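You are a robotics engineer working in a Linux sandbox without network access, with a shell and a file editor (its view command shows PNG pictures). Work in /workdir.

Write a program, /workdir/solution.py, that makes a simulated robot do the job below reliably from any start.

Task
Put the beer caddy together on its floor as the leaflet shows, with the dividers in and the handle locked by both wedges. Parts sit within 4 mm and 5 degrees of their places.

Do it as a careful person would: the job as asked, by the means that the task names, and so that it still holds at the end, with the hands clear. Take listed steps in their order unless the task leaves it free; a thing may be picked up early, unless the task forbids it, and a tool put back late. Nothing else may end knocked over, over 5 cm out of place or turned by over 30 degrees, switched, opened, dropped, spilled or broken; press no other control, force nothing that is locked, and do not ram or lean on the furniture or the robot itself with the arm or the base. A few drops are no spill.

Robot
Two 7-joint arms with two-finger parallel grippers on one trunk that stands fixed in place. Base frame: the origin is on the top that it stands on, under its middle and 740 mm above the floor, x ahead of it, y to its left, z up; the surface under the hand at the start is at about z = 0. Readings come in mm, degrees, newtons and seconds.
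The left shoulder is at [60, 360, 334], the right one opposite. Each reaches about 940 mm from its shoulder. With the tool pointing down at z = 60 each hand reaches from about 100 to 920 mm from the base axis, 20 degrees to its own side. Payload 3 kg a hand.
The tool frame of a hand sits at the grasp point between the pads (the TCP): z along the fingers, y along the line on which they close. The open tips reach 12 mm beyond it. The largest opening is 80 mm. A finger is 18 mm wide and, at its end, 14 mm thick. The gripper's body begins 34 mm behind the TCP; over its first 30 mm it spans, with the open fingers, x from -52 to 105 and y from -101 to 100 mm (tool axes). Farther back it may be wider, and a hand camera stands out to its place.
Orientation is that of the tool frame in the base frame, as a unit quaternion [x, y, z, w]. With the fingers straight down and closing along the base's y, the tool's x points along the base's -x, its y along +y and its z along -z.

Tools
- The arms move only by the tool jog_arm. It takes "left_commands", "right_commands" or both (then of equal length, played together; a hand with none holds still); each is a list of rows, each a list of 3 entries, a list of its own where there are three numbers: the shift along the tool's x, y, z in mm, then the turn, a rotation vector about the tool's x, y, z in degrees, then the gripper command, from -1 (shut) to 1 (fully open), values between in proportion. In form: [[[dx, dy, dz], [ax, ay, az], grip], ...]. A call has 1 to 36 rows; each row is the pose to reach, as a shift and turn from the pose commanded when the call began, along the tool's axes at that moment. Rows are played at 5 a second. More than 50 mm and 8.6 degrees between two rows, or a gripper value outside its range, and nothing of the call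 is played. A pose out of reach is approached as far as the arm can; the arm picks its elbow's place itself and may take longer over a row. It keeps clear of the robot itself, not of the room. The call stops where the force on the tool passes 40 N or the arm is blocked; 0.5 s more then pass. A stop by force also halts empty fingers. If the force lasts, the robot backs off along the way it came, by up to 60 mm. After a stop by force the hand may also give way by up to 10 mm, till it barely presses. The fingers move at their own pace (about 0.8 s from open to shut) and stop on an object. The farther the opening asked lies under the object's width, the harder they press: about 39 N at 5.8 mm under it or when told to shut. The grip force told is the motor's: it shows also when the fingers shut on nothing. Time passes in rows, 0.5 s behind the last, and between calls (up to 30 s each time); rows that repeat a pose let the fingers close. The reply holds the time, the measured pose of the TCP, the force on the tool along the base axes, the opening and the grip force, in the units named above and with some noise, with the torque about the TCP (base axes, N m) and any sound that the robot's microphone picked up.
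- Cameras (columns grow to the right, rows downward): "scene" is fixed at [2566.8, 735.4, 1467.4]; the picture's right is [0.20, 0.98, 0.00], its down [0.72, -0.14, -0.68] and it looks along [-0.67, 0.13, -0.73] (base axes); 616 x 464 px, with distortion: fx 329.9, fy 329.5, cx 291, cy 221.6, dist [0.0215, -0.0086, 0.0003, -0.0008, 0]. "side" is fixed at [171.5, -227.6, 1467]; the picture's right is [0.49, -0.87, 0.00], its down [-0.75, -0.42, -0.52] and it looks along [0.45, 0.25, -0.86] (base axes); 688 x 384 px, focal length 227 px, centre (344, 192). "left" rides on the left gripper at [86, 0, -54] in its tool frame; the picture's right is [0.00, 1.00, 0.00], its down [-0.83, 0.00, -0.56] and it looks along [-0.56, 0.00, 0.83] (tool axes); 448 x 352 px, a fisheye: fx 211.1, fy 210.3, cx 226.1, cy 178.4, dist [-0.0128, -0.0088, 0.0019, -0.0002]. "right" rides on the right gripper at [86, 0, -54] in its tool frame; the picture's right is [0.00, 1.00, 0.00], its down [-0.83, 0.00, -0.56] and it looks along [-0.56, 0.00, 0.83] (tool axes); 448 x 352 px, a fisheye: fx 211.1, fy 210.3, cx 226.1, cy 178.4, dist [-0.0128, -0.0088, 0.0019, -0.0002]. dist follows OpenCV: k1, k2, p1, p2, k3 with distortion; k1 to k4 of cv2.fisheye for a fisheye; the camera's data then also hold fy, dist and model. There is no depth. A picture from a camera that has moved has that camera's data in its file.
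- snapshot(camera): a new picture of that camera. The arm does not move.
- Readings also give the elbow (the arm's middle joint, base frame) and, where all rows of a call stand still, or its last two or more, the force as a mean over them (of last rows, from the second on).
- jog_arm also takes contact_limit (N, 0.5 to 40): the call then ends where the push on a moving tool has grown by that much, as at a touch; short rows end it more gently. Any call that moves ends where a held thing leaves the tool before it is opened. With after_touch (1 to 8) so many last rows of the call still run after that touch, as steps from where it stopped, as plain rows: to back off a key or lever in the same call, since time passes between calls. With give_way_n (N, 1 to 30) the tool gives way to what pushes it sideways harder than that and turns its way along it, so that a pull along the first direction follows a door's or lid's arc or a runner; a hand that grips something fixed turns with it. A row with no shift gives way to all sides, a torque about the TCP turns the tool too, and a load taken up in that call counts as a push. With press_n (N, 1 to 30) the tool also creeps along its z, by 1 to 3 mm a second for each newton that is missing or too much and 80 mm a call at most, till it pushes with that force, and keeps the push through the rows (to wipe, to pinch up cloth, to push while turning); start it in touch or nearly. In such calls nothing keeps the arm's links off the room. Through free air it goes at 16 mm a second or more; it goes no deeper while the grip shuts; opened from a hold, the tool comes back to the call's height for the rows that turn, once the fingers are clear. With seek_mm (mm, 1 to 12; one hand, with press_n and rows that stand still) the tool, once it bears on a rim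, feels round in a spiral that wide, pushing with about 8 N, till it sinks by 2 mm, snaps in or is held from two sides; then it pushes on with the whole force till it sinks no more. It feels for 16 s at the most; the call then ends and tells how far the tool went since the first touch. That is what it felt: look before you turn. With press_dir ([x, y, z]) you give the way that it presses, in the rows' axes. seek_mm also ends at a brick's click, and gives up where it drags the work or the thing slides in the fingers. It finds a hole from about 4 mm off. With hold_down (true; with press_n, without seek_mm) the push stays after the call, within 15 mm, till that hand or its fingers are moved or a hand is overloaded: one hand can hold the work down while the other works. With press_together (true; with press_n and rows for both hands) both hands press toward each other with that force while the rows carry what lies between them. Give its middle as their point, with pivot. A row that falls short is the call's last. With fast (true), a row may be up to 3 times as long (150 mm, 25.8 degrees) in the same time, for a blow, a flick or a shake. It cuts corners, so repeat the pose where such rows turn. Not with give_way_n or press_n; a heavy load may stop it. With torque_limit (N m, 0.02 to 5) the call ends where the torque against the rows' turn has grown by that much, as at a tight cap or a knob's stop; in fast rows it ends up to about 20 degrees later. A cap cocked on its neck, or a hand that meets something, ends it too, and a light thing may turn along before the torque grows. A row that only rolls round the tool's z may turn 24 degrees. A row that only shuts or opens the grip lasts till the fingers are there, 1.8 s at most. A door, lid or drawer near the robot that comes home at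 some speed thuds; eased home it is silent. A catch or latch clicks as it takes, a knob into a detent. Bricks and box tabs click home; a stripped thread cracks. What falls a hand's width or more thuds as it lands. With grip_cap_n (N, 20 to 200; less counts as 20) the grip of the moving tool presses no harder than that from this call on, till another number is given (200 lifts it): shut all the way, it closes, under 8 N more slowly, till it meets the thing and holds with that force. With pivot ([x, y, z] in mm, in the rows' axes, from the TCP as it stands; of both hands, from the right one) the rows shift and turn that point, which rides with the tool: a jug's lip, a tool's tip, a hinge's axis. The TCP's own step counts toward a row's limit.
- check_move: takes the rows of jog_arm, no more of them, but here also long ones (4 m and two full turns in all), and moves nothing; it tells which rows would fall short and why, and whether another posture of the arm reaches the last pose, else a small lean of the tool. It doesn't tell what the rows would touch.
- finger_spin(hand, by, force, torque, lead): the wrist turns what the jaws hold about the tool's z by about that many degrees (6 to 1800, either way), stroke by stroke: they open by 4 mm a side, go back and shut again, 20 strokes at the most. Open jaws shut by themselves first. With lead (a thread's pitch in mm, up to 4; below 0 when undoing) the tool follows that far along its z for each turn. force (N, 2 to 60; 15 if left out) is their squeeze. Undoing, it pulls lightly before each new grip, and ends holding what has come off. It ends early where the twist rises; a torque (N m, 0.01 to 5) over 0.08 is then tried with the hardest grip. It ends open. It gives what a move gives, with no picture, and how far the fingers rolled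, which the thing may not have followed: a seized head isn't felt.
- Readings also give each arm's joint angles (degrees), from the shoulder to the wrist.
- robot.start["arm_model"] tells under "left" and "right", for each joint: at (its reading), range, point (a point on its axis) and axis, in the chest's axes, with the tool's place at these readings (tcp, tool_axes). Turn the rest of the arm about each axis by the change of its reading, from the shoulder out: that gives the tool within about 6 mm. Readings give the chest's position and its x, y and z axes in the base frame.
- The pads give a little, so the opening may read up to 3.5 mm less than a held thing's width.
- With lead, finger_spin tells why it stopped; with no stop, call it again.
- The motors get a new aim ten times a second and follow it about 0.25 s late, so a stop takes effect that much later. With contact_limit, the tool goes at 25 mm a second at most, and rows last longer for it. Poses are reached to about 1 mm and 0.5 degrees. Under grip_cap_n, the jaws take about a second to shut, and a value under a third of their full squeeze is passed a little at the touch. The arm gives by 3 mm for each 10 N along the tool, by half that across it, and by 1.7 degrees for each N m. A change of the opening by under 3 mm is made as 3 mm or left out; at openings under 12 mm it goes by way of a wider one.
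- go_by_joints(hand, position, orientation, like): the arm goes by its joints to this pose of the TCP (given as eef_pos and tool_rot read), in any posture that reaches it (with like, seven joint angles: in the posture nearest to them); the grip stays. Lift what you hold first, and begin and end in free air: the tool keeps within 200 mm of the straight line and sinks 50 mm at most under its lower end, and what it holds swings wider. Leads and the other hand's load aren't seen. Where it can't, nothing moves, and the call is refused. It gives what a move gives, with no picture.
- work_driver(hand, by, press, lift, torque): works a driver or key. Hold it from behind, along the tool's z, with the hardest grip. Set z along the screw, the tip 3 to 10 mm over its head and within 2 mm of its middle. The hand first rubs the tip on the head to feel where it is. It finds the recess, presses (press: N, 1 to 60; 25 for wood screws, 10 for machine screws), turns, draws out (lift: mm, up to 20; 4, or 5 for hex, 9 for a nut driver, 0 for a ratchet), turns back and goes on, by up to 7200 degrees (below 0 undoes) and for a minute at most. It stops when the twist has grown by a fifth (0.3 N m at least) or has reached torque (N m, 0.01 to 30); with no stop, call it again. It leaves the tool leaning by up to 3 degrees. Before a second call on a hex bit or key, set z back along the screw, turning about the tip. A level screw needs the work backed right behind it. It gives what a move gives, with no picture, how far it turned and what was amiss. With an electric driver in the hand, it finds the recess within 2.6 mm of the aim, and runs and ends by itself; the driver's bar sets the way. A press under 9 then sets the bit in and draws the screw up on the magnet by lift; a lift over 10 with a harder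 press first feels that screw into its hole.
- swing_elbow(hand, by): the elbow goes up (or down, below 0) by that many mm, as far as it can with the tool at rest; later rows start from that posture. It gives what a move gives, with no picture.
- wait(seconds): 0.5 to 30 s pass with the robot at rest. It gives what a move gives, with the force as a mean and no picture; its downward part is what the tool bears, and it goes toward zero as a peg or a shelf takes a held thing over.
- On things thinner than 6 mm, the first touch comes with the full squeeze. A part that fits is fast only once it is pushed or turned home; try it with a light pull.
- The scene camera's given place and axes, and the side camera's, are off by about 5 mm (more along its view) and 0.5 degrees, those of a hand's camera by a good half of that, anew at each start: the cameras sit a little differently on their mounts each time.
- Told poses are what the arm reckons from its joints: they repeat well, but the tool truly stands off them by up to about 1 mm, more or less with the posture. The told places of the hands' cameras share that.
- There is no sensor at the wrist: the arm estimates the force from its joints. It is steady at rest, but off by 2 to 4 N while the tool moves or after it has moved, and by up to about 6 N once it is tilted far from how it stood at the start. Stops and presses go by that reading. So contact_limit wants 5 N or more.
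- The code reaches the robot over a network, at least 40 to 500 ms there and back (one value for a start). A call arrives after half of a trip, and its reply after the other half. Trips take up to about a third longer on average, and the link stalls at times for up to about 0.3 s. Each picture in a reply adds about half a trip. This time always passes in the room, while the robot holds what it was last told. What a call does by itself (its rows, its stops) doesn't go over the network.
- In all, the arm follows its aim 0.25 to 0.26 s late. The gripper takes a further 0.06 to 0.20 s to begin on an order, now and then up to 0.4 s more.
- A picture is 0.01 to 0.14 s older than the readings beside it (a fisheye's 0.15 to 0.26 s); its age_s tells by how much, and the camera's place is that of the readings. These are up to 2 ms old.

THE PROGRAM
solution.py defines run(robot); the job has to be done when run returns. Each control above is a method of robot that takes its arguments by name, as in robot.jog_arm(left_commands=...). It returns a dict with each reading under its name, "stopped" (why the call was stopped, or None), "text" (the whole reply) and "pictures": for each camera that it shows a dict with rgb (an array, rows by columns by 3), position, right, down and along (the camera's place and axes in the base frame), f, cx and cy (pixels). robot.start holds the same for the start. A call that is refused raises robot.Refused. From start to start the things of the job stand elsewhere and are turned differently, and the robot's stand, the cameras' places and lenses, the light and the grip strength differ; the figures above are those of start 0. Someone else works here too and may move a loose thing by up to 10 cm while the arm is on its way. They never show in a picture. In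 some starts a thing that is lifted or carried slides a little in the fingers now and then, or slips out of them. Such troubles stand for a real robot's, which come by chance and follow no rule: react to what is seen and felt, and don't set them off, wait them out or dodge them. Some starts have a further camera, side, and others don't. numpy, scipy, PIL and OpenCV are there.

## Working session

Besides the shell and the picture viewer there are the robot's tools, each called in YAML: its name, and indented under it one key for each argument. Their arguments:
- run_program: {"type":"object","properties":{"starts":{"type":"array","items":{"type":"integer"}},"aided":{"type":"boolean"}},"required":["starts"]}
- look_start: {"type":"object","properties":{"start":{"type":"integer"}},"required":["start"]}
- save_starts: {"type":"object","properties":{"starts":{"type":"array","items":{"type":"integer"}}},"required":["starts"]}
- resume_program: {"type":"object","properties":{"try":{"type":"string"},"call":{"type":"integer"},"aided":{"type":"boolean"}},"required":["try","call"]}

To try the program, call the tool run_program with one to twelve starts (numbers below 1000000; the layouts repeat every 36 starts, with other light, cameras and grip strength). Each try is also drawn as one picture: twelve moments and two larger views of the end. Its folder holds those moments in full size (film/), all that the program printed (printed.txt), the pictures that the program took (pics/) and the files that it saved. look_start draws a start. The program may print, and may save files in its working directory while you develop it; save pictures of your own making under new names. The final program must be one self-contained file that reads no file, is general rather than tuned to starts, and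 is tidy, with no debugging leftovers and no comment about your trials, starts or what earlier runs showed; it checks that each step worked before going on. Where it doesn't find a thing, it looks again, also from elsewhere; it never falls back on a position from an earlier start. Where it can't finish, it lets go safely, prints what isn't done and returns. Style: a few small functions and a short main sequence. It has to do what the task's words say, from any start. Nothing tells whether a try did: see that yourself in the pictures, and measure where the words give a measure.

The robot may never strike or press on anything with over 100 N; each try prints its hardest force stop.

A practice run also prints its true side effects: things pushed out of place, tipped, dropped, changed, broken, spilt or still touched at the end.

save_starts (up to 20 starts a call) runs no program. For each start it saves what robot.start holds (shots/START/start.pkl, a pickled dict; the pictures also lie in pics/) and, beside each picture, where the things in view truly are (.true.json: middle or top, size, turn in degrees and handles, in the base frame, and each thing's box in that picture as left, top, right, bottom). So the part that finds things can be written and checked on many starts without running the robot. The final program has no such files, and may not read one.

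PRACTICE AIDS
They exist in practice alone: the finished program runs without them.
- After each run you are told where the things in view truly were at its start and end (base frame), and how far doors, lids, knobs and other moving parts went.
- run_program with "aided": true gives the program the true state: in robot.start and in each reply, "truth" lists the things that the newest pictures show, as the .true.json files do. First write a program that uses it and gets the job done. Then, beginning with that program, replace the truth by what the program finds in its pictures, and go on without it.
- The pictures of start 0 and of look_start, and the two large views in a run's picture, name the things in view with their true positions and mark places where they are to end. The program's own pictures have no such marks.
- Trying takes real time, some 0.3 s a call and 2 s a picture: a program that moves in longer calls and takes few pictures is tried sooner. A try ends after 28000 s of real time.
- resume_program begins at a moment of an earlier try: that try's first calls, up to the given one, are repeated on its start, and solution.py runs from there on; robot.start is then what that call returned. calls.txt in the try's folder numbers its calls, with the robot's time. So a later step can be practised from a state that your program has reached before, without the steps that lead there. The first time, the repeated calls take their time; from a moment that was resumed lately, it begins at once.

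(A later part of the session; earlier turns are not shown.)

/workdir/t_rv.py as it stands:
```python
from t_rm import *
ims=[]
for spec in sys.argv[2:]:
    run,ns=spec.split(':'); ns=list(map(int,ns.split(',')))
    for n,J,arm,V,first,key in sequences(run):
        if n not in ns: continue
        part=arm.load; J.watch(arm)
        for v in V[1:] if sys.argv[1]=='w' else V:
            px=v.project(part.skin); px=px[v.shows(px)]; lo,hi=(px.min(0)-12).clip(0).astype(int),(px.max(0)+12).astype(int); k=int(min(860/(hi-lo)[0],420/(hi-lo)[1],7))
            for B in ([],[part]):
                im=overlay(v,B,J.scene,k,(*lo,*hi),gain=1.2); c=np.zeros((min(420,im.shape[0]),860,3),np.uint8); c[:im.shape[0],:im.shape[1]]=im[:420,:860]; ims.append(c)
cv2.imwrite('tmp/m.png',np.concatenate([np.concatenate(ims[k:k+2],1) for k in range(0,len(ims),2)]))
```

```bash
cd /workdir && python t_rv.py b 019_start19:722,778 019_start17:1004 && python -c "
import cv2
im=cv2.imread('/workdir/tmp/m.png'); print(im.shape)"
```

```text
(1401, 1720, 3)
```

View /workdir/tmp/m.png

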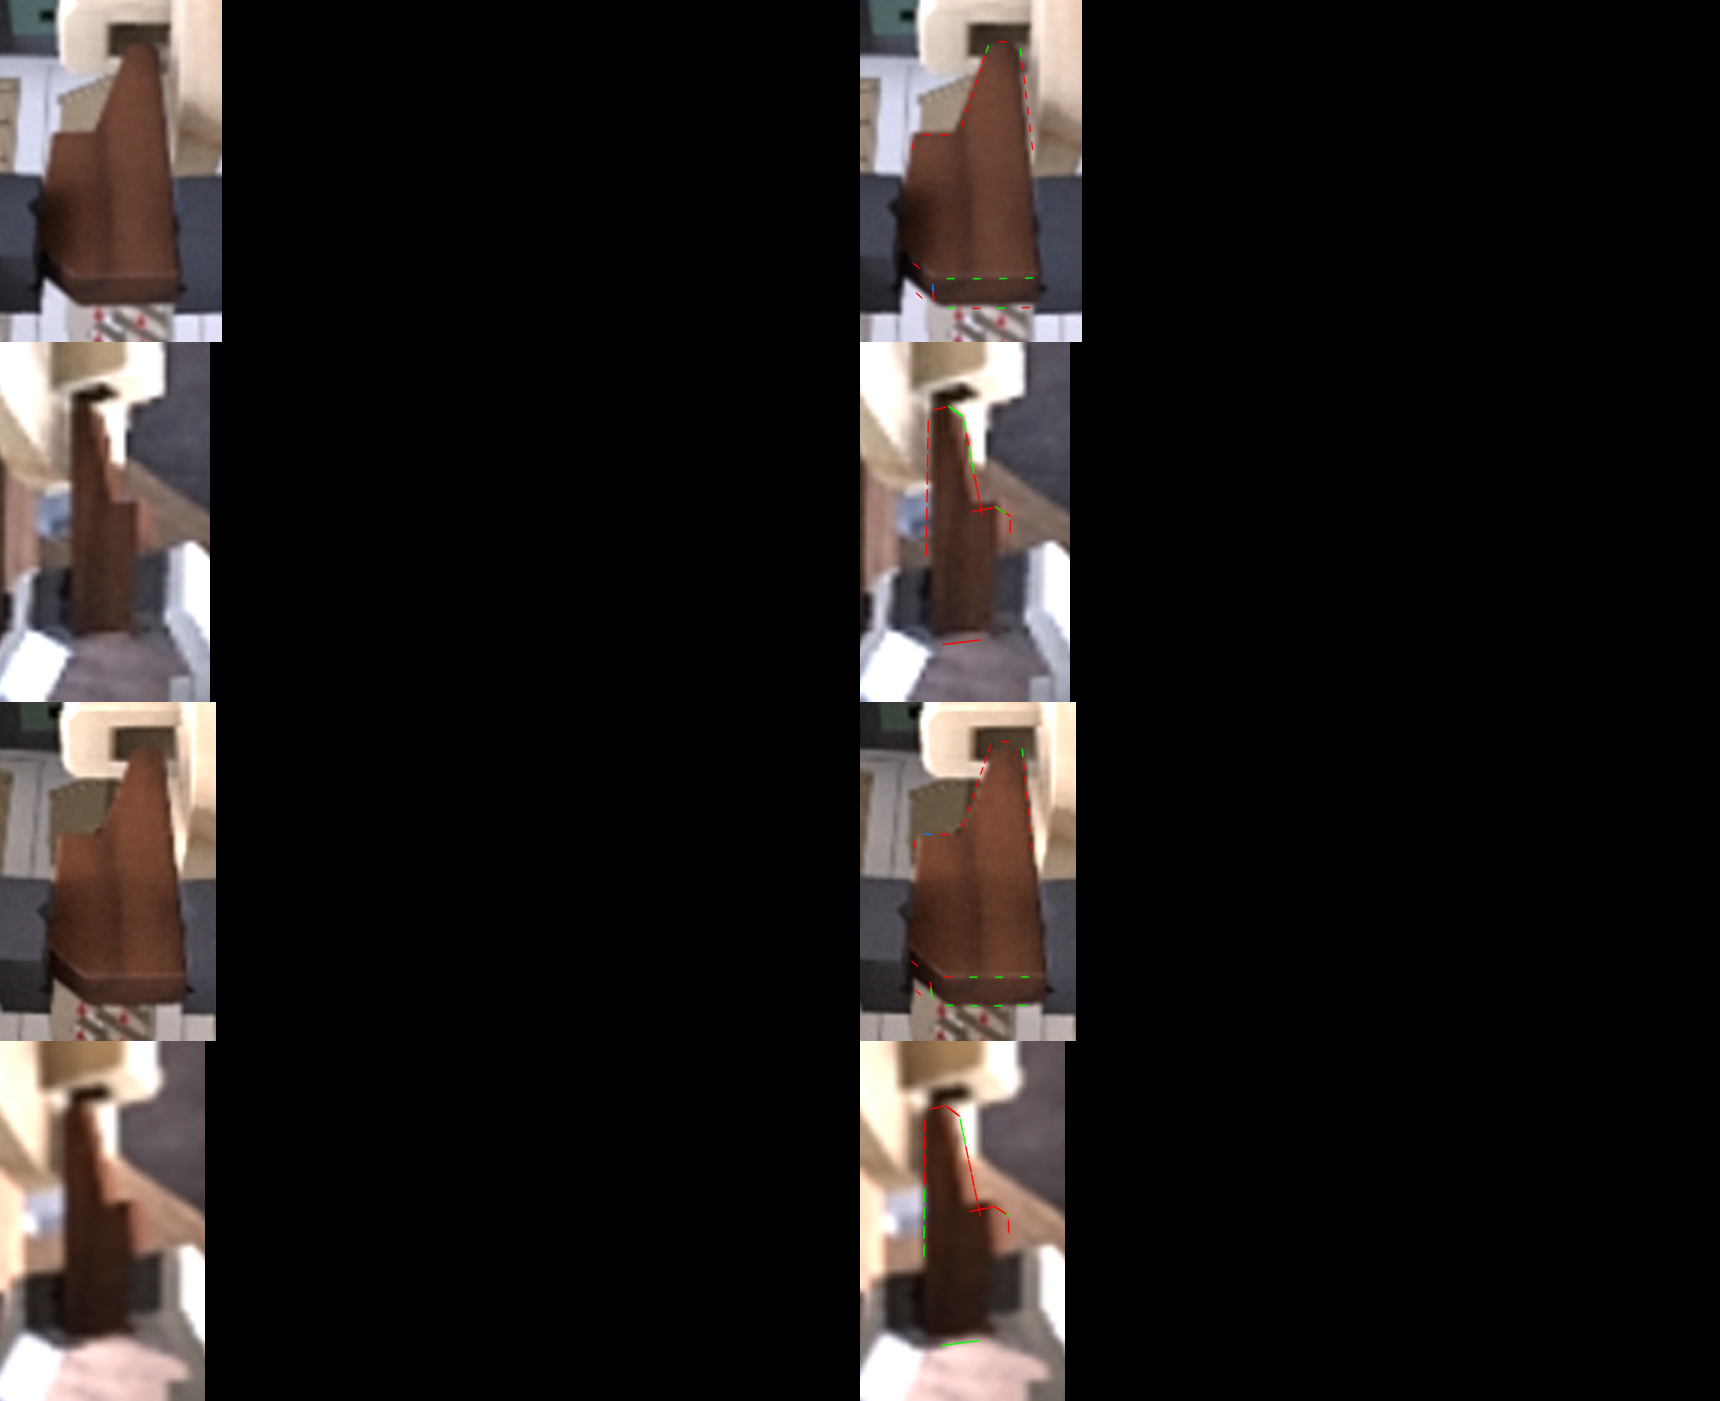

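```bash
cd /workdir && diff -r tmp/src_ctx6 src | grep -c '^>' && grep -n "def lead\|def collides\|doubt\|took another" src/*.py
```

```text
47
src/c_vision.py:167:def lead(rival, body, views, scene):
src/c_vision.py:178:    """Gives the body the pose of a row that the pictures bear out best, in doubt the first; edges count by how far they move."""
src/d_arms.py:121:                raise Trouble(f"the {self.side} arm took another posture")
src/d_arms.py:162:    def collides(self, tools, bodies):
src/f_job.py:191:    def measure(self, arm, doubt=0.0):
src/f_job.py:192:        """Finds out from both cameras how the load lies in the hand; with more doubt it takes more to believe that it has slid."""
src/f_job.py:205:        if lead(slid, part, views, others) > doubt:
src/f_job.py:269:            self.measure(arm, doubt=0.17)
```

```bash
cd /workdir && ls && wc -l src/*.py && cat src/a_geometry.py
```

```text
build.py
cam.py
dev.py
dg.py
ed.py
f2.sh
fake.py
lg.py
lib0.py
mont.py
p.sh
pics
rect.py
runs
shots
solution.py
src
start0
t_18.py
t_18b.py
t_b.py
t_b2.py
t_b3.py
t_ba.py
t_c.py
t_cl.py
t_col.py
t_diag.py
t_e.py
t_fake.py
t_fit.py
t_g.py
t_gj.py
t_h.py
t_h2.py
t_kin.py
t_l.py
t_leaf.py
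t_m.py
t_m2.py
t_me.py
t_o.py
t_p.py
t_pk.py
t_plan.py
t_pole.py
t_put.py
t_r.py
t_r2.py
t_ref.py
t_res.py
t_rm.py
t_rs.py
t_rv.py
t_s.py
t_s2.py
t_search.py
t_sh.py
t_show.py
t_sl.py
t_st.py
t_v.py
t_views.py
t_w.py
t_x.py
t_z.py
tmp
tr.py
tr2.py
  236 src/a_geometry.py
   89 src/b_kinematics.py
  289 src/c_vision.py
  256 src/d_arms.py
  133 src/e_plan.py
  394 src/f_job.py
   15 src/g_main.py
   48 src/x_dev.py
   49 src/x_test1.py
 1509 total
"""Builds the slotted beer caddy with two arms, in the order of its leaflet.

Parts are found and measured by fitting their outlines to the hand cameras' pictures.
One hand carries a part while the other one watches it go in. Units are mm and degrees.
"""
from collections import namedtuple
from contextlib import suppress
from functools import cache, cached_property
from itertools import product

import cv2
import numpy as np
from scipy.ndimage import distance_transform_edt, gaussian_filter, gaussian_filter1d
from scipy.sparse.csgraph import dijkstra
from scipy.spatial.distance import cdist
from scipy.spatial.transform import Rotation


class Trouble(Exception):
    """A step did not work."""


# ---------------------------------------------------------------- poses (4 x 4 matrices)

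def frame(x=0.0, y=0.0, z=0.0, rx=0.0, ry=0.0, rz=0.0):
    """A shift, then turns about z, y and x; arrays give a stack of poses."""
    values = np.stack(np.broadcast_arrays(x, y, z, rx, ry, rz), -1).astype(float)
    return rigid(Rotation.from_euler("xyz", values[..., 3:], degrees=True).as_matrix(), values[..., :3])


def rigid(axes, place):
    pose = np.zeros(np.shape(place)[:-1] + (4, 4))
    pose[..., :3, :3], pose[..., :3, 3], pose[..., 3, 3] = axes, place, 1
    return pose


def from_step(step):
    """The pose for a shift and a rotation vector."""
    step = np.array(step, float)
    return rigid(Rotation.from_rotvec(step[..., 3:], degrees=True).as_matrix(), step[..., :3])


def to_step(start, end):
    """The shift and rotation vector from one pose to another, in the axes of the first."""
    change = inv(start) @ end
    turn = Rotation.from_matrix(change[..., :3, :3]).as_rotvec(degrees=True)
    return np.concatenate([change[..., :3, 3], turn], -1)


def apart(start, end):
    """The distance and the angle between poses."""
    step = to_step(start, end)
    return norm(step[..., :3]), norm(step[..., 3:])


def between(start, end, mm, degrees):
    """Poses on the straight way to end, at most that far from each other."""
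    distance, angle = apart(start, end)
    count = int(max(1, np.ceil(distance / mm), np.ceil(angle / degrees)))
    return start @ from_step(np.arange(1, count + 1)[:, None] / count * to_step(start, end))


def combinations(*values):
    """Every combination of the values, as one array for each."""
    return np.array(list(product(*values))).T


def inv(pose):
    return np.linalg.inv(pose)


def norm(vectors):
    return np.sqrt(np.einsum("...k,...k", vectors, vectors))


def unit(vectors):
    return vectors / (norm(vectors)[..., None] + 1e-12)


def turned(pose, vectors):
    return vectors @ np.swapaxes(pose[..., :3, :3], -1, -2)


def placed(pose, points):
    return turned(pose, points) + pose[..., None, :3, 3]


# ---------------------------------------------------------------- shapes

HALF_TURNS = frame(rx=[0, 0, 180, 180], rz=[0, 180, 0, 180])
FLIP = HALF_TURNS[1]


class Shape:
    """A board: a counter-clockwise outline, drawn out along one axis, with holes and grooves."""
    CELL, RIM, GROOVE, EASED = 0.25, 12, 6, 0.22

    def __init__(self, outline, thickness, axis=1, holes=(), grooves=()):
        self.outline, self.half = np.array(outline, float), thickness / 2
        self.holes = [np.array(hole, float)[::-1] for hole in holes]
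        self.grooves = [np.array(groove, float)[::-1] for groove in grooves]
        self.axes = np.eye(3)[[k for k in range(3) if k != axis] + [axis]]
        self.low = np.r_[self.outline.min(0), -self.half] @ self.axes
        self.high = np.r_[self.outline.max(0), self.half] @ self.axes
        self.corner = self.outline.min(0) - self.RIM
        self.solid_map = self.distance_map([self.outline] + self.holes)
        self.groove_map = self.distance_map(self.grooves) if grooves else None
        self.points, self.along, self.face, self.side, self.across = self.edge_samples()
        self.core = self.points - 4 * self.side - 2 * self.face
        self.skin = self.skin_samples()
        self.twins = np.array([turn for turn in HALF_TURNS if self.alike(turn)])

    def alike(self, turn):
        return self.distance(placed(turn, self.points)).max() < 1

    def distance_map(self, polygons):
        size = ((np.ptp(self.outline, axis=0) + 2 * self.RIM) / self.CELL).astype(int)
        mask = np.zeros(size[::-1], np.uint8)
        cv2.fillPoly(mask, [np.round((p - self.corner) / self.CELL).astype(np.int32) for p in polygons], 1)
        outside, inside = (cv2.distanceTransform(m, cv2.DIST_L2, 5) for m in (1 - mask, mask))
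        return (outside - np.maximum(inside - 1, 0)) * self.CELL

    def distance(self, points):
        """Signed distance from the surface, below zero inside."""
        local = points @ self.axes.T
        cell = (local[..., :2] - self.corner) / self.CELL
        within = np.clip(cell, 0, np.array(self.solid_map.shape[::-1]) - 1)
        column, row = np.moveaxis(np.round(within).astype(int), -1, 0)
        flat = self.solid_map[row, column] + norm(cell - within) * self.CELL
        deep = np.abs(local[..., 2]) - self.half
        distance = np.where((flat > 0) & (deep > 0), np.hypot(flat, deep), np.maximum(flat, deep))
        if self.groove_map is None:
            return distance
        return np.maximum(distance, np.minimum(-self.groove_map[row, column], local[..., 2] - self.half + self.GROOVE))

    def edge_samples(self):
        """Points on the convex edges: direction, both faces' normals and the way across the narrow face."""
        rings = [(p, (1, -1), 2 * self.half) for p in [self.outline] + self.holes]
        rings += [(p, (1,), self.GROOVE) for p in self.grooves]
        up, rows = np.array([0, 0, 1.0]), []
        for polygon, signs, depth in rings:
            corners = np.c_[polygon, np.zeros(len(polygon))]
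            for before, a, b in zip(np.roll(corners, 1, 0), corners, np.roll(corners, -1, 0)):
                along, last = unit(b - a), unit(a - before)
                out, count = np.cross(along, up), int(round(norm(b - a) ** 0.8 / 2.2 - 0.6))
                for k, sign in product(range(count), signs):
                    point = a + (b - a) * (k + 0.75) / (count + 0.5) + sign * self.half * up
                    rows.append((point, along, sign * up, out, -sign * depth * up))
                if np.cross(last, along)[2] > 0.6 and len(signs) == 2:
                    rows += [(a + k * (self.half - 2) * up, up, np.cross(last, up), out, 0 * up) for k in (-0.6, -0.2, 0.2, 0.6)]
        rows = np.array(rows) @ self.axes
        rows[:, 0] -= self.EASED * (rows[:, 2] + rows[:, 3])
        real = self.distance(rows[:, 0] - 0.5 * (rows[:, 2] + rows[:, 3])) < 0
        return rows[real].transpose(1, 0, 2)

    def skin_samples(self):
        """Points all over the surface, so close along the edges that no board passes between them unnoticed."""
        rim = np.concatenate([np.linspace(a, b, int(norm(b - a) / 8) + 1, endpoint=False)
                              for a, b in zip(self.outline, np.roll(self.outline, -1, 0))])
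        grid = combinations(*map(np.arange, self.outline.min(0), self.outline.max(0), (16, 16))).T
        grid = grid[self.distance(grid @ self.axes[:2]) < -2]
        layers = [(np.r_[rim, grid], level) for level in (-self.half, self.half)]
        layers += [(np.r_[self.outline, rim[k % 4::4]], level)
                   for k, level in enumerate(np.linspace(-self.half, self.half, int(self.half / 4) + 2)[1:-1])]
        return np.concatenate([flat @ self.axes[:2] + level * self.axes[2] for flat, level in layers])


def box(u0, u1, v0, v1, bevel=0.0):
    if not bevel:
        return [(u0, v0), (u1, v0), (u1, v1), (u0, v1)]
    return [(u0, v0 + bevel), (u0 + bevel, v0), (u1 - bevel, v0), (u1, v0 + bevel),
            (u1, v1 - bevel), (u1 - bevel, v1), (u0 + bevel, v1), (u0, v1 - bevel)]


def mirrored(half):
    """A whole outline from its right half, listed from the bottom up."""
    return list(half) + [(-u, v) for u, v in half[::-1]]


FLOOR = Shape(box(-128, 128, -83, 83), 18, axis=2, grooves=[box(-97.9, 97.9, -2.9, 2.9)],
              holes=[box(u - 6.4, u + 6.4, v - 15.4, v + 15.4) for u in (-108, 108) for v in (-36, 36)])
PANEL = Shape([(-83, -125), (-51, -125), (-51, -140), (-49, -142), (-23, -142), (-21, -140), (-21, -125),
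               (21, -125), (21, -140), (23, -142), (49, -142), (51, -140), (51, -125), (83, -125),
               (83, -10), (79.8, 20), (66.5, 68), (56.5, 93), (43.2, 116.5), (30.5, 129.5), (10, 141), (2, 142),
               (-7, 141), (-25.5, 130), (-31, 122), (-33.5, 104), (-32, 97), (-26, 87), (-14, 77), (5, 72), (9, 67),
               (12.3, 55), (11.3, 45), (4, 35.5), (-7, 24), (-39, 8.2), (-78, -5.8), (-83, -9)], 12,
              holes=[box(-10.5, 10.5, 100, 119)], grooves=[box(u - 5, u + 5, -150, 150) for u in (-71.5, 71.5)])
SLAT = Shape(mirrored([(79.5, -14), (86.5, -19), (105, -19), (107.3, -16.5),
                       (107.3, 16.5), (105, 19), (86.5, 19), (79.5, 14)]), 9)
LONG = Shape(mirrored([(97.5, -48), (97.5, 48), (39.9, 48), (36.9, 45), (36.9, 3), (31.1, 3), (31.1, 45), (28.1, 48)]), 5)
SHORT = Shape(mirrored([(2.9, 0), (2.9, -45), (66, -45), (66, 45)]), 5)
HANDLE = Shape(box(-140.8, 140.8, -10, 10, 3.5), 18, axis=2, holes=[box(u - 7.8, u + 7.8, -4.5, 4.5) for u in (-120.8, 120.8)])
WEDGE = Shape([(-10.5, -31), (-9.5, -32), (-3.6, -32), (2.6, -0.3), (10.5, -0.3), (10.5, 27.3), (5.8, 32), (-10.5, 32)], 8)
LEAFLET = Shape(box(-210, 210, -148.5, 148.5), 3)
LEAFLET.core = np.array([(153, 0, 40), (70, 0, 45), (-35, 0, 40), (-150, 0, 45), (-55, 0, -90), (-153, 0, -85)])

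FINGER = Shape([(0, -8), (10, -22), (10, -36), (27, -36), (27, -20), (15, 0), (14, 12), (0, 12)], 20, axis=0)
PALM = Shape([(-31, -108), (31, -108), (26, -70), (21, -40), (17, -34), (-17, -34), (-21, -40), (-26, -70)], 204)
BLOCK = Shape(box(-53, -20, -84, -42), 38)
WRIST = Shape(box(-50, 50, -250, -108), 100)
CAMERA = Shape([(30, -98), (92, -85), (111, -67), (98, -48), (79, -58), (76, -70), (30, -88)], 26)


class Body:
    """A shape at a pose in the base frame."""

    def __init__(self, shape, pose):
        self.shape, self.pose = shape, pose

    @property
    def place(self):
        return self.pose[:3, 3]

    @property
    def skin(self):
        return placed(self.pose, self.shape.skin)

    def distance(self, points):
        return self.shape.distance((points - self.place) @ self.pose[:3, :3])

    def hides(self, eye, points, margin):
        """Which of the points cannot be seen from the eye because of this body."""
        start = (points - self.place) @ self.pose[:3, :3]
        way = (eye - points) @ self.pose[:3, :3] + 1e-9
        a, b = (self.shape.low - margin - start) / way, (self.shape.high + margin - start) / way
        enter, leave = np.minimum(a, b).max(1).clip(0), np.maximum(a, b).min(1).clip(None, 1)
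        hidden = enter < leave
        steps = np.linspace(enter[hidden], leave[hidden], 22)[1:-1, :, None]
        hidden[hidden] = (self.shape.distance(start[hidden] + steps * way[hidden]) < margin).any(0)
        return hidden


def hand_bodies(tool, opening):
    fingers = [Body(FINGER, tool @ frame(rz=turn) @ frame(y=opening / 2)) for turn in (0, 180)]
    return fingers + [Body(shape, tool) for shape in (PALM, BLOCK, CAMERA)]
```

```bash
cd /workdir && cat src/b_kinematics.py src/c_vision.py
```

```text
# ---------------------------------------------------------------- kinematics

class Chain:
    """One arm's joints, from the model that the robot tells."""

    def __init__(self, start, side):
        model = start["arm_model"][side]
        chest = rigid(np.array(start["chest axes"]).T, start["chest position"])
        self.at = np.array(model["at"])
        self.low, self.high = np.array(model["range"]).T
        self.points = placed(chest, np.array(model["point"]))
        self.axes = unit(turned(chest, np.array(model["axis"])))
        axes = Rotation.from_matrix(np.array(model["tool_axes"]).T).as_matrix()
        self.tool = chest @ rigid(axes, model["tcp"])
        self.shoulder, self.mirror = self.points[0], np.sign(self.axes[0, 2])
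        self.low[3] = STRETCHED

    def forward(self, joints):
        """Tool poses, joint points and joint axes for rows of joint angles."""
        pose, points, axes = np.tile(np.eye(4), (len(joints), 1, 1)), [], []
        for point, axis, change in zip(self.points, self.axes, (joints - self.at).T):
            points.append(pose[:, :3, :3] @ point + pose[:, :3, 3])
            axes.append(pose[:, :3, :3] @ axis)
            turn = Rotation.from_rotvec(change[:, None] * axis, degrees=True).as_matrix()
            pose = pose @ rigid(turn, point - turn @ point)
        return pose @ self.tool, np.stack(points, 1), np.stack(axes, 1)

    def solve(self, tools, seeds, spare=5):
        """Joint angles near the seeds that give the tool poses, and where that worked."""
        joints = np.array(np.broadcast_to(seeds, (len(tools), 7)), float)
        open_rows = np.arange(len(tools))
        for _ in range(40):
            tool, points, axes = self.forward(joints[open_rows])
            turn = Rotation.from_matrix(tools[open_rows, :3, :3] @ tool[:, :3, :3].transpose(0, 2, 1)).as_rotvec()
            error = np.c_[(tools[open_rows, :3, 3] - tool[:, :3, 3]) / 300, turn]
            rates = np.concatenate([np.cross(axes, tool[:, None, :3, 3] - points) / 300, axes], 2)
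            rates *= np.where(self.spare(joints[open_rows]) > spare + 0.01, 1, 0.2)[..., None]
            gain = np.linalg.solve(rates.transpose(0, 2, 1) @ rates + 5e-4 * np.eye(6), error[..., None])
            step = np.degrees(rates @ gain)[..., 0]
            step *= np.minimum(1, 25 / (np.abs(step).max(1, keepdims=True) + 1e-9))
            joints[open_rows] = np.clip(joints[open_rows] + step, self.low + spare, self.high - spare)
            open_rows = open_rows[norm(error) > 1e-3]
            if not len(open_rows):
                break
        return joints, ~np.isin(np.arange(len(tools)), open_rows)

    def spare(self, joints):
        return np.minimum(joints - self.low, self.high - joints)

    def postures(self, tools, swings=(0,)):
        """Elbow-up postures for the tool poses: the poses' numbers and the joint angles."""
        wrist = tools[:, :3, 3] - 207 * tools[:, :3, 2] - self.shoulder
        heading = np.degrees(np.arctan2(wrist[:, 1], wrist[:, 0]))
        index, swing, roll = np.reshape(np.meshgrid(np.arange(len(tools)), swings, (-140, 40)), (3, -1))
        seeds = np.tile([0.0, 15, 0, 100, 0, 70, 0], (len(index), 1))
        seeds[:, 0], seeds[:, 2], seeds[:, 6] = self.mirror * (heading[index] + swing), -self.mirror * swing, roll
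        joints, solved = self.solve(tools[index], seeds)
        return index[solved], joints[solved]

    def strain(self, joints):
        """How awkward postures are: near the joints' ends, with a twisted arm or with a low elbow."""
        return norm(np.c_[(1 - self.spare(joints) / 30).clip(0), joints[:, [2, 4]] / 120, (np.abs(joints[:, 1]) - 68).clip(0) / 6]) ** 2

    def balls(self, joints):
        """Centres and radii of balls that cover the arm from the shoulder to the hand."""
        tool, points, axes = self.forward(joints)
        elbow, wrist, bulge = points[:, 3], points[:, 5], self.mirror * axes[:, 5]
        back = axes[:, 4] * np.sign(((elbow - wrist) * axes[:, 4]).sum(1, keepdims=True))
        balls = [(wrist + a * back + b * bulge, r) for a, b, r in FOREARM]
        balls += [(elbow + b * axes[:, 3], 62) for b in (-45, 45)]
        balls += [(self.shoulder + b * axes[:, 1], 60) for b in (-70, 0, 70)]
        balls += [(self.shoulder + k * (points[:, 2] - self.shoulder), 68) for k in (0.3, 0.6, 0.9)]
        balls += [(tool[:, :3] @ (*centre, 1), r) for *centre, r in FLANGE]
        return np.stack([centre for centre, _ in balls], 1), np.array([r for _, r in balls])

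    def distance(self, postures, points, radii=0):
        """For each row of points or balls: its least distance from this arm in any of the postures."""
        centres, sizes = self.balls(postures)
        distances = cdist(points.reshape(-1, 3), centres.reshape(-1, 3)) - np.tile(sizes, len(postures))
        return (distances.min(1).reshape(points.shape[:2]) - radii).min(1)


STRETCHED = 30
FOREARM = [(0, -14, 52), (0, 20, 52), (0, 52, 53), (0, 80, 57), (45, 70, 54), (90, 58, 52), (140, 40, 54),
           (190, 15, 56), (250, 0, 58), (320, 0, 58), (384, 0, 58)]
FLANGE = [(0, 0, -h, 46) for h in (128, 155, 185, 215, 250)] + [(0, y, -124, 27) for y in (-68, 68)]

SWEEP = np.array([12, 12, 10, 8, 5, 6, 3])


# ---------------------------------------------------------------- pictures

DARK = (LONG, SHORT, WEDGE)


class Mount:
    """How a hand camera sits off its told place."""

    def __init__(self):
        self.pose = np.eye(4)


class View:
    """A fisheye picture, with the hands as they stood when it was taken."""
    STEP = 0.25

    def __init__(self, picture, mount, hands):
        axes = Rotation.from_matrix(np.array([picture[key] for key in ("right", "down", "along")]).T)
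        self.pose, self.mount = rigid(axes.as_matrix(), picture["position"]), mount
        self.told = self.pose
        self.hands = [body for body in hands if body.distance(self.pose[:3, 3]) > 8]
        self.focal, self.centre = np.array([picture["f"], picture["fy"]]), np.array([picture["cx"], picture["cy"]])
        self.bend = np.r_[1, picture["dist"]][::-1]
        self.image = (picture["rgb"].astype(np.float32) / 255) ** 2

    @property
    def camera(self):
        return self.pose @ self.mount.pose

    def project(self, points):
        local = (points - self.camera[:3, 3]) @ self.camera[:3, :3]
        off = np.hypot(local[..., :1], local[..., 1:2]) + 1e-9
        angle = np.minimum(np.arctan2(off, local[..., 2:]), 1.5)
        return self.centre + self.focal * local[..., :2] * (angle * np.polyval(self.bend, angle ** 2) / off)

    def shows(self, pixels):
        size = np.array(self.image.shape[1::-1])
        return ((pixels > 4) & (pixels < size - 5)).all(-1) & (norm(pixels - size / 2) < size[0] / 2 - 12)

    def sees(self, points, others):
        seen = self.shows(self.project(points))
        for body, margin in [(body, 1.5) for body in self.hands] + [(body, -0.2) for body in others]:
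            seen[seen] = ~body.hides(self.camera[:3, 3], points[seen], margin)
        return seen

    def edges(self, body, scene):
        """The numbers of the body's edge points that are in sight."""
        shape, eye = body.shape, self.camera[:3, 3]
        points = placed(body.pose, shape.points)
        sight = unit(eye - points)
        face, side = ((turned(body.pose, normals) * sight).sum(1) for normals in (shape.face, shape.side))
        pixels, across = self.crossings(points, turned(body.pose, shape.along))
        width = np.abs(((self.project(placed(body.pose, shape.points + shape.across)) - pixels) * across).sum(1))
        seen = (np.maximum(face, side) > 0) & ((np.minimum(face, side) < 0) | (width > 3) | (width == 0))
        seen &= (np.hypot(face, side) > 0.3) & above_rack(points)
        lifted = points + 0.6 * turned(body.pose, shape.face + shape.side)
        seen[seen] = self.sees(lifted[seen], {*scene, body})
        return np.flatnonzero(seen)

    def crossings(self, points, along):
        """The pixels of edge points, and the directions across the edges there."""
        pixels = self.project(points)
        return pixels, unit(self.project(points + 0.1 * along) - pixels)[..., ::-1] * (1, -1)

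    def measure(self, body, index, reach):
        """Edge points, how moving them moves their pixels, how far off the picture's edges lie and how sharp they are."""
        points = placed(body.pose, body.shape.points[index])
        pixels, across = self.crossings(points, turned(body.pose, body.shape.along[index]))
        steps = np.arange(-2 * reach - 2, 2 * reach + 2.01, self.STEP)
        line = pixels[:, None] + steps[:, None] * across[:, None]
        strips = [(line + k * across[:, None, ::-1] * (1, -1)).astype(np.float32) for k in (-1.5, -0.5, 0.5, 1.5)]
        profile = np.mean([cv2.remap(self.image, strip, None, cv2.INTER_LINEAR) for strip in strips], 0)
        slope = norm(gaussian_filter1d(profile, 0.6 / self.STEP, axis=1, order=1, mode="nearest")) / self.STEP
        level = np.sqrt(gaussian_filter1d(norm(profile), 1 / self.STEP, axis=1, mode="nearest") + 1e-3)
        sharp = slope / (2 * level * (level + 0.25))
        before, here, after = slope[:, :-2], slope[:, 1:-1], slope[:, 2:]
        merit = ((here > before) & (here >= after)) * sharp[:, 1:-1] / (1 + (steps[1:-1] / reach) ** 2) ** 2
        best = np.arange(len(points)), merit.argmax(1)
        fraction = (after - before)[best] / (2 * np.maximum((2 * here - before - after)[best], 1e-6))
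        rates = np.stack([((self.project(points + 0.1 * axis) - pixels) * across).sum(1) for axis in np.eye(3)], 1) / 0.1
        return points, rates, steps[1:-1][best[1]] + fraction.clip(-1, 1) * self.STEP, sharp[:, 1:-1][best]

    @cached_property
    def covered(self):
        """The pixels that show a hand or nothing."""
        mask = (~self.shows(np.mgrid[:self.image.shape[1], :self.image.shape[0]].T)).astype(np.uint8, order="C")
        for pixels in (self.project(body.skin) for body in self.hands):
            if self.shows(pixels).any():
                cv2.fillConvexPoly(mask, cv2.convexHull(pixels[self.shows(pixels)].astype(np.int32)), 1)
        return cv2.dilate(mask, np.ones((5, 5))) > 0

    @cached_property
    def off_wood(self):
        """Per pixel: the angle to the nearest colour of any wood, and of dark red wood."""
        red, green, blue = np.moveaxis(np.log(cv2.GaussianBlur(self.image, (0, 0), 0.8) + 0.004) / 2, -1, 0)
        grey = ~self.covered & (red - blue <= np.percentile((red - blue)[~self.covered], 15))
        ruddy, yellow = (tint - np.median(tint[grey]) for tint in (red - green, green - blue))
        warm = (ruddy + yellow > 0.2 - 0.1 * np.exp(2 * red)) & (ruddy > 0)
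        masks = (warm | (red > -0.05), warm & (ruddy > 0.1 + 0.45 * yellow))
        return [cv2.distanceTransform(cv2.medianBlur(np.uint8(~mask), 3), cv2.DIST_L2, 3) / self.focal[0] for mask in masks]

    @cached_property
    def grain(self):
        """Per pixel: how clear an edge runs there and its doubled direction, as a complex number."""
        colour = np.log(cv2.GaussianBlur(self.image, (0, 0), 0.8) + 0.02) / 2
        slope = np.gradient(colour, axis=1) + 1j * np.gradient(colour, axis=0)
        tensor = gaussian_filter((slope ** 2).mean(2), 1.2)
        return tensor / np.sqrt(np.abs(tensor) * (np.abs(tensor) + 0.07 ** 2) + 1e-12) * ~self.covered

    def at(self, layer, pixels):
        column, row = np.moveaxis(np.clip(pixels + 0.5, 0, np.array(layer.shape[1::-1]) - 1).astype(int), -1, 0)
        return layer[row, column]


def above_rack(points):
    """Which of a part's points are too high to be hidden by a rack on the table."""
    heights = points[:, 2]
    return (heights > min(heights.max() / 2, 33)) | (heights.min() > 10)


def thinned(items, count):
    return items[np.random.default_rng(0).permutation(len(items))[:count]]


def leverage(pose, points, rates):
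    """How the pixels move with a shift and turn of the pose that carries the points."""
    return np.c_[rates @ pose[:3, :3], np.radians(np.cross(points - pose[:3, 3], rates)) @ pose[:3, :3]]


def fit(views, bodies, scene, loose, reaches=(3, 2, 1.5, 1, 1)):
    """Shifts the loose bodies, views and mounts, each within its six spreads, till the outlines match the pictures."""
    sights = [(view, body, index) for view, body in product(views, bodies) if len(index := view.edges(body, scene))]
    first, spread = np.array([thing.pose for thing in loose]), np.concatenate(list(loose.values()))
    columns = {thing: slice(6 * k, 6 * k + 6) for k, thing in enumerate(loose)}
    for reach in reaches if sights else ():
        rows = []
        for view, body, index in sights:
            points, rates, offsets, sharp = view.measure(body, index, reach)
            block = np.zeros((len(index), len(spread)))
            for thing, pose, sign in ((body, body.pose, 1), (view, view.pose, -1), (view.mount, view.camera, -1)):
                if thing in loose:
                    block[:, columns[thing]] = sign * leverage(pose, points, rates)
            rows.append((block, offsets, np.clip(sharp / 0.12, 0, 1) ** 2 / 0.3))
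        block, offsets, trust = (np.concatenate(part) for part in zip(*rows))
        moved, step = to_step(first, np.array([thing.pose for thing in loose])).ravel(), np.zeros(len(spread))
        for scale in (reach, 0.6 * reach, 0.4 * reach, 0.4 * reach):
            weighted = block.T * trust / (1 + ((offsets - block @ step) / scale) ** 2) ** 1.5
            step = np.linalg.solve(weighted @ block + np.diag(spread ** -2.0), weighted @ offsets - moved / spread ** 2)
        for thing in loose:
            thing.pose = thing.pose @ from_step(step[columns[thing]])


def readings(body, views, scene):
    """What the views measure along the body's outline, in one array for each quantity."""
    found = [view.measure(body, index, 1) for view in views if len(index := view.edges(body, scene))]
    return [np.concatenate(part) for part in zip((np.zeros((0, 3)), np.zeros((0, 3)), [], []), *found)]


def support(body, views, scene):
    """The share of the body's outline that the pictures bear out."""
    _, _, offsets, sharp = readings(body, views, scene)
    return ((np.abs(offsets) < 0.8) & (sharp > 0.035)).sum() / (len(sharp) + 3 * len(views) + 1)


def lead(rival, body, views, scene):
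    """By how much the pictures bear out a rival better than the body, along the edges where the two differ."""
    change, shares = rival.pose @ inv(body.pose) - np.eye(4), []
    for each in (rival, body):
        points, rates, offsets, sharp = readings(each, views, scene)
        weights = np.minimum((placed(change, points) * rates).sum(1) ** 2, 1)
        shares.append(weights @ ((np.abs(offsets) < 0.6) * np.minimum(sharp / 0.07, 1) ** 2) / (weights.sum() + 8))
    return shares[0] - shares[1]


def settle_on(body, poses, views, scene):
    """Gives the body the pose of a row that the pictures bear out best, in doubt the first; edges count by how far they move."""
    change = poses[-1] @ inv(poses[0]) - np.eye(4)
    change /= norm(placed(change, body.skin)).max()
    scores = -0.25 * norm(placed(poses - poses[0], body.shape.skin)).max(1).clip(0, 10)
    for k, pose in enumerate(poses):
        points, rates, offsets, sharp = readings(Body(body.shape, pose), views, set(scene) - {body})
        scores[k] += (placed(change, points) * unit(rates)).sum(1) ** 2 @ (np.exp(-offsets ** 2) * np.minimum(sharp / 0.1, 1) - 0.2)
    body.pose = poses[scores.argmax()]


def likeness(shape, poses, views, index):
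    """For many poses: how well the edge points of these numbers fall on edges of the pictures."""
    points = placed(poses, shape.points[index])
    total, count = np.zeros(len(poses)), np.full(len(poses), len(index) / 2)
    for view in views:
        face, side = ((turned(poses, normals[index]) * (view.camera[:3, 3] - points)).sum(2) > 0
                      for normals in (shape.face, shape.side))
        pixels, across = view.crossings(points, turned(poses, shape.along[index]))
        seen = (face != side) & ~view.at(view.covered, pixels)
        total += (seen * (view.at(view.grain, pixels) * (across @ (1, -1j)) ** 2).real.clip(0) ** 2).sum(1)
        count += seen.sum(1)
    return total / count


class Search:
    """Looks for parts that rest on the table, so far along x and y from a centre."""
    CELL = 4

    def __init__(self, views, centre, reach):
        steps = [np.arange(-half - 180, half + 181, self.CELL) for half in reach]
        grid = np.stack(np.meshgrid(*steps, [0], indexing="ij"), -1)[:, :, 0]
        self.views, self.area, self.grid = views, (np.abs(grid[..., :2]) < reach).all(2), grid + (*centre[:2], 0)

    @cache
    def wood(self, level, dark):
        """For a layer of space: 1 where it looks like wood from all sides, -1 where it doesn't, 0 where unseen."""
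        points, votes = self.grid + (0, 0, level * self.CELL), 0
        for view in self.views:
            pixels = view.project(points)
            near = [view.at(off, pixels) * norm(points - view.camera[:3, 3]) < self.CELL for off in view.off_wood]
            votes += np.select([near[dark], near[0]], [1, -1.2], -3.5) * ~view.at(view.covered, pixels)
        return np.sign(votes).astype(np.int8)

    def places(self, shape, stance):
        """Poses at which the shape covers only wood colour, with other colours nearby."""
        core, found, dark = placed(stance, shape.core), [], shape in DARK
        core = thinned(core[above_rack(core)], 24)
        layer = self.wood(round(core[:, 2].min() / self.CELL), dark)
        near = [distance_transform_edt(layer != kind) * self.CELL < 20 + np.ptp(core[:, 0]) / 2 for kind in (1, -1)]
        spots = np.argwhere(self.area & near[0] & near[1])
        span = 180 if shape.alike(inv(stance) @ frame(rz=180) @ stance) else 360
        for yaw in np.arange(0, span, min(15, 300 // norm(core[:, :2]).max() + 1)):
            left, unseen = spots, np.zeros(len(spots))
            for i, j, level in np.round(placed(frame(rz=yaw), core) / self.CELL).astype(int):
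                unseen += np.array([1, 0, 9])[self.wood(level, dark)[left[:, 0] + i, left[:, 1] + j]]
                left, unseen = left[unseen < 9], unseen[unseen < 9]
            found += list(frame(*self.grid[tuple(left.T)].T, rz=yaw) @ stance) if len(left) else []
        return np.reshape(found, (-1, 4, 4))

    def find(self, shape, stances, scene, count):
        poses = ranked(shape, np.concatenate([self.places(shape, stance) for stance in stances]), self.views, 16)
        found = []
        while len(found) < count:
            for body in found[-1:] or scene:
                poses = poses[clear_of(body, shape, poses, 24 if shape is WEDGE else 8)]
            body = best_match(shape, poses[:600], self.views, scene + found, resting(shape), look_alikes(shape))
            if not body:
                break
            found.append(body)
        return found


def look_alikes(shape):
    """Changes of a resting part's pose that are easily overlooked."""
    return [FLIP, *frame(y=(4, -4)), *(frame(z=(4, -4)) if shape is SLAT else ())]


def resting(shape):
    """How far a thing on the table may be off a pose that is nearly right."""
    return (5, 5, 3, 2, 1, 4) if shape in (LEAFLET, PANEL) else (5, 5, 0.2 if shape in DARK else 1, 0.05, 0.05, 4)


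def clear_of(body, shape, poses, margin):
    """At which poses the shape does not share its room with the body."""
    return (body.distance(placed(poses, thinned(shape.core, 16))) < margin).sum(1) < 3


def ranked(shape, poses, views, count):
    """The poses, the likeliest first, judged by so many edge points."""
    if not len(poses):
        return poses
    index = thinned(np.flatnonzero(above_rack(placed(poses[0], shape.points))), count)
    scores = [likeness(shape, some, views, index) for some in np.array_split(poses, len(poses) // 1000 + 1)]
    return poses[np.argsort(-np.concatenate(scores))]


def best_match(shape, poses, views, scene, spread, changes=(), least=0.5):
    """The body that the pictures bear out best, fitted from the likeliest poses and with those changes, or None."""
    def attempt(pose, reaches):
        body = Body(shape, pose)
        fit(views, [body], scene, {body: spread}, reaches)
        shares[body] = support(body, views, scene) * all(clear_of(other, shape, body.pose[None], 0) for other in scene)

    poses, shares = ranked(shape, poses, views, 80), {None: least}
    while len(poses) and len(shares) < 6 and max(shares.values()) < 0.8:
        attempt(poses[0], (3, 2, 1.5, 1))
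        poses = poses[Body(shape, poses[0]).distance(placed(poses, thinned(shape.skin, 40))).max(1) > 7]
    if body := max(shares, key=shares.get):
        for change in changes:
            attempt(body.pose @ change, (1.5, 1, 1))
    print(np.sort(list(shares.values())[1:])[::-1][:3].round(2).tolist(), end=' ')
    return max(shares, key=shares.get)
```

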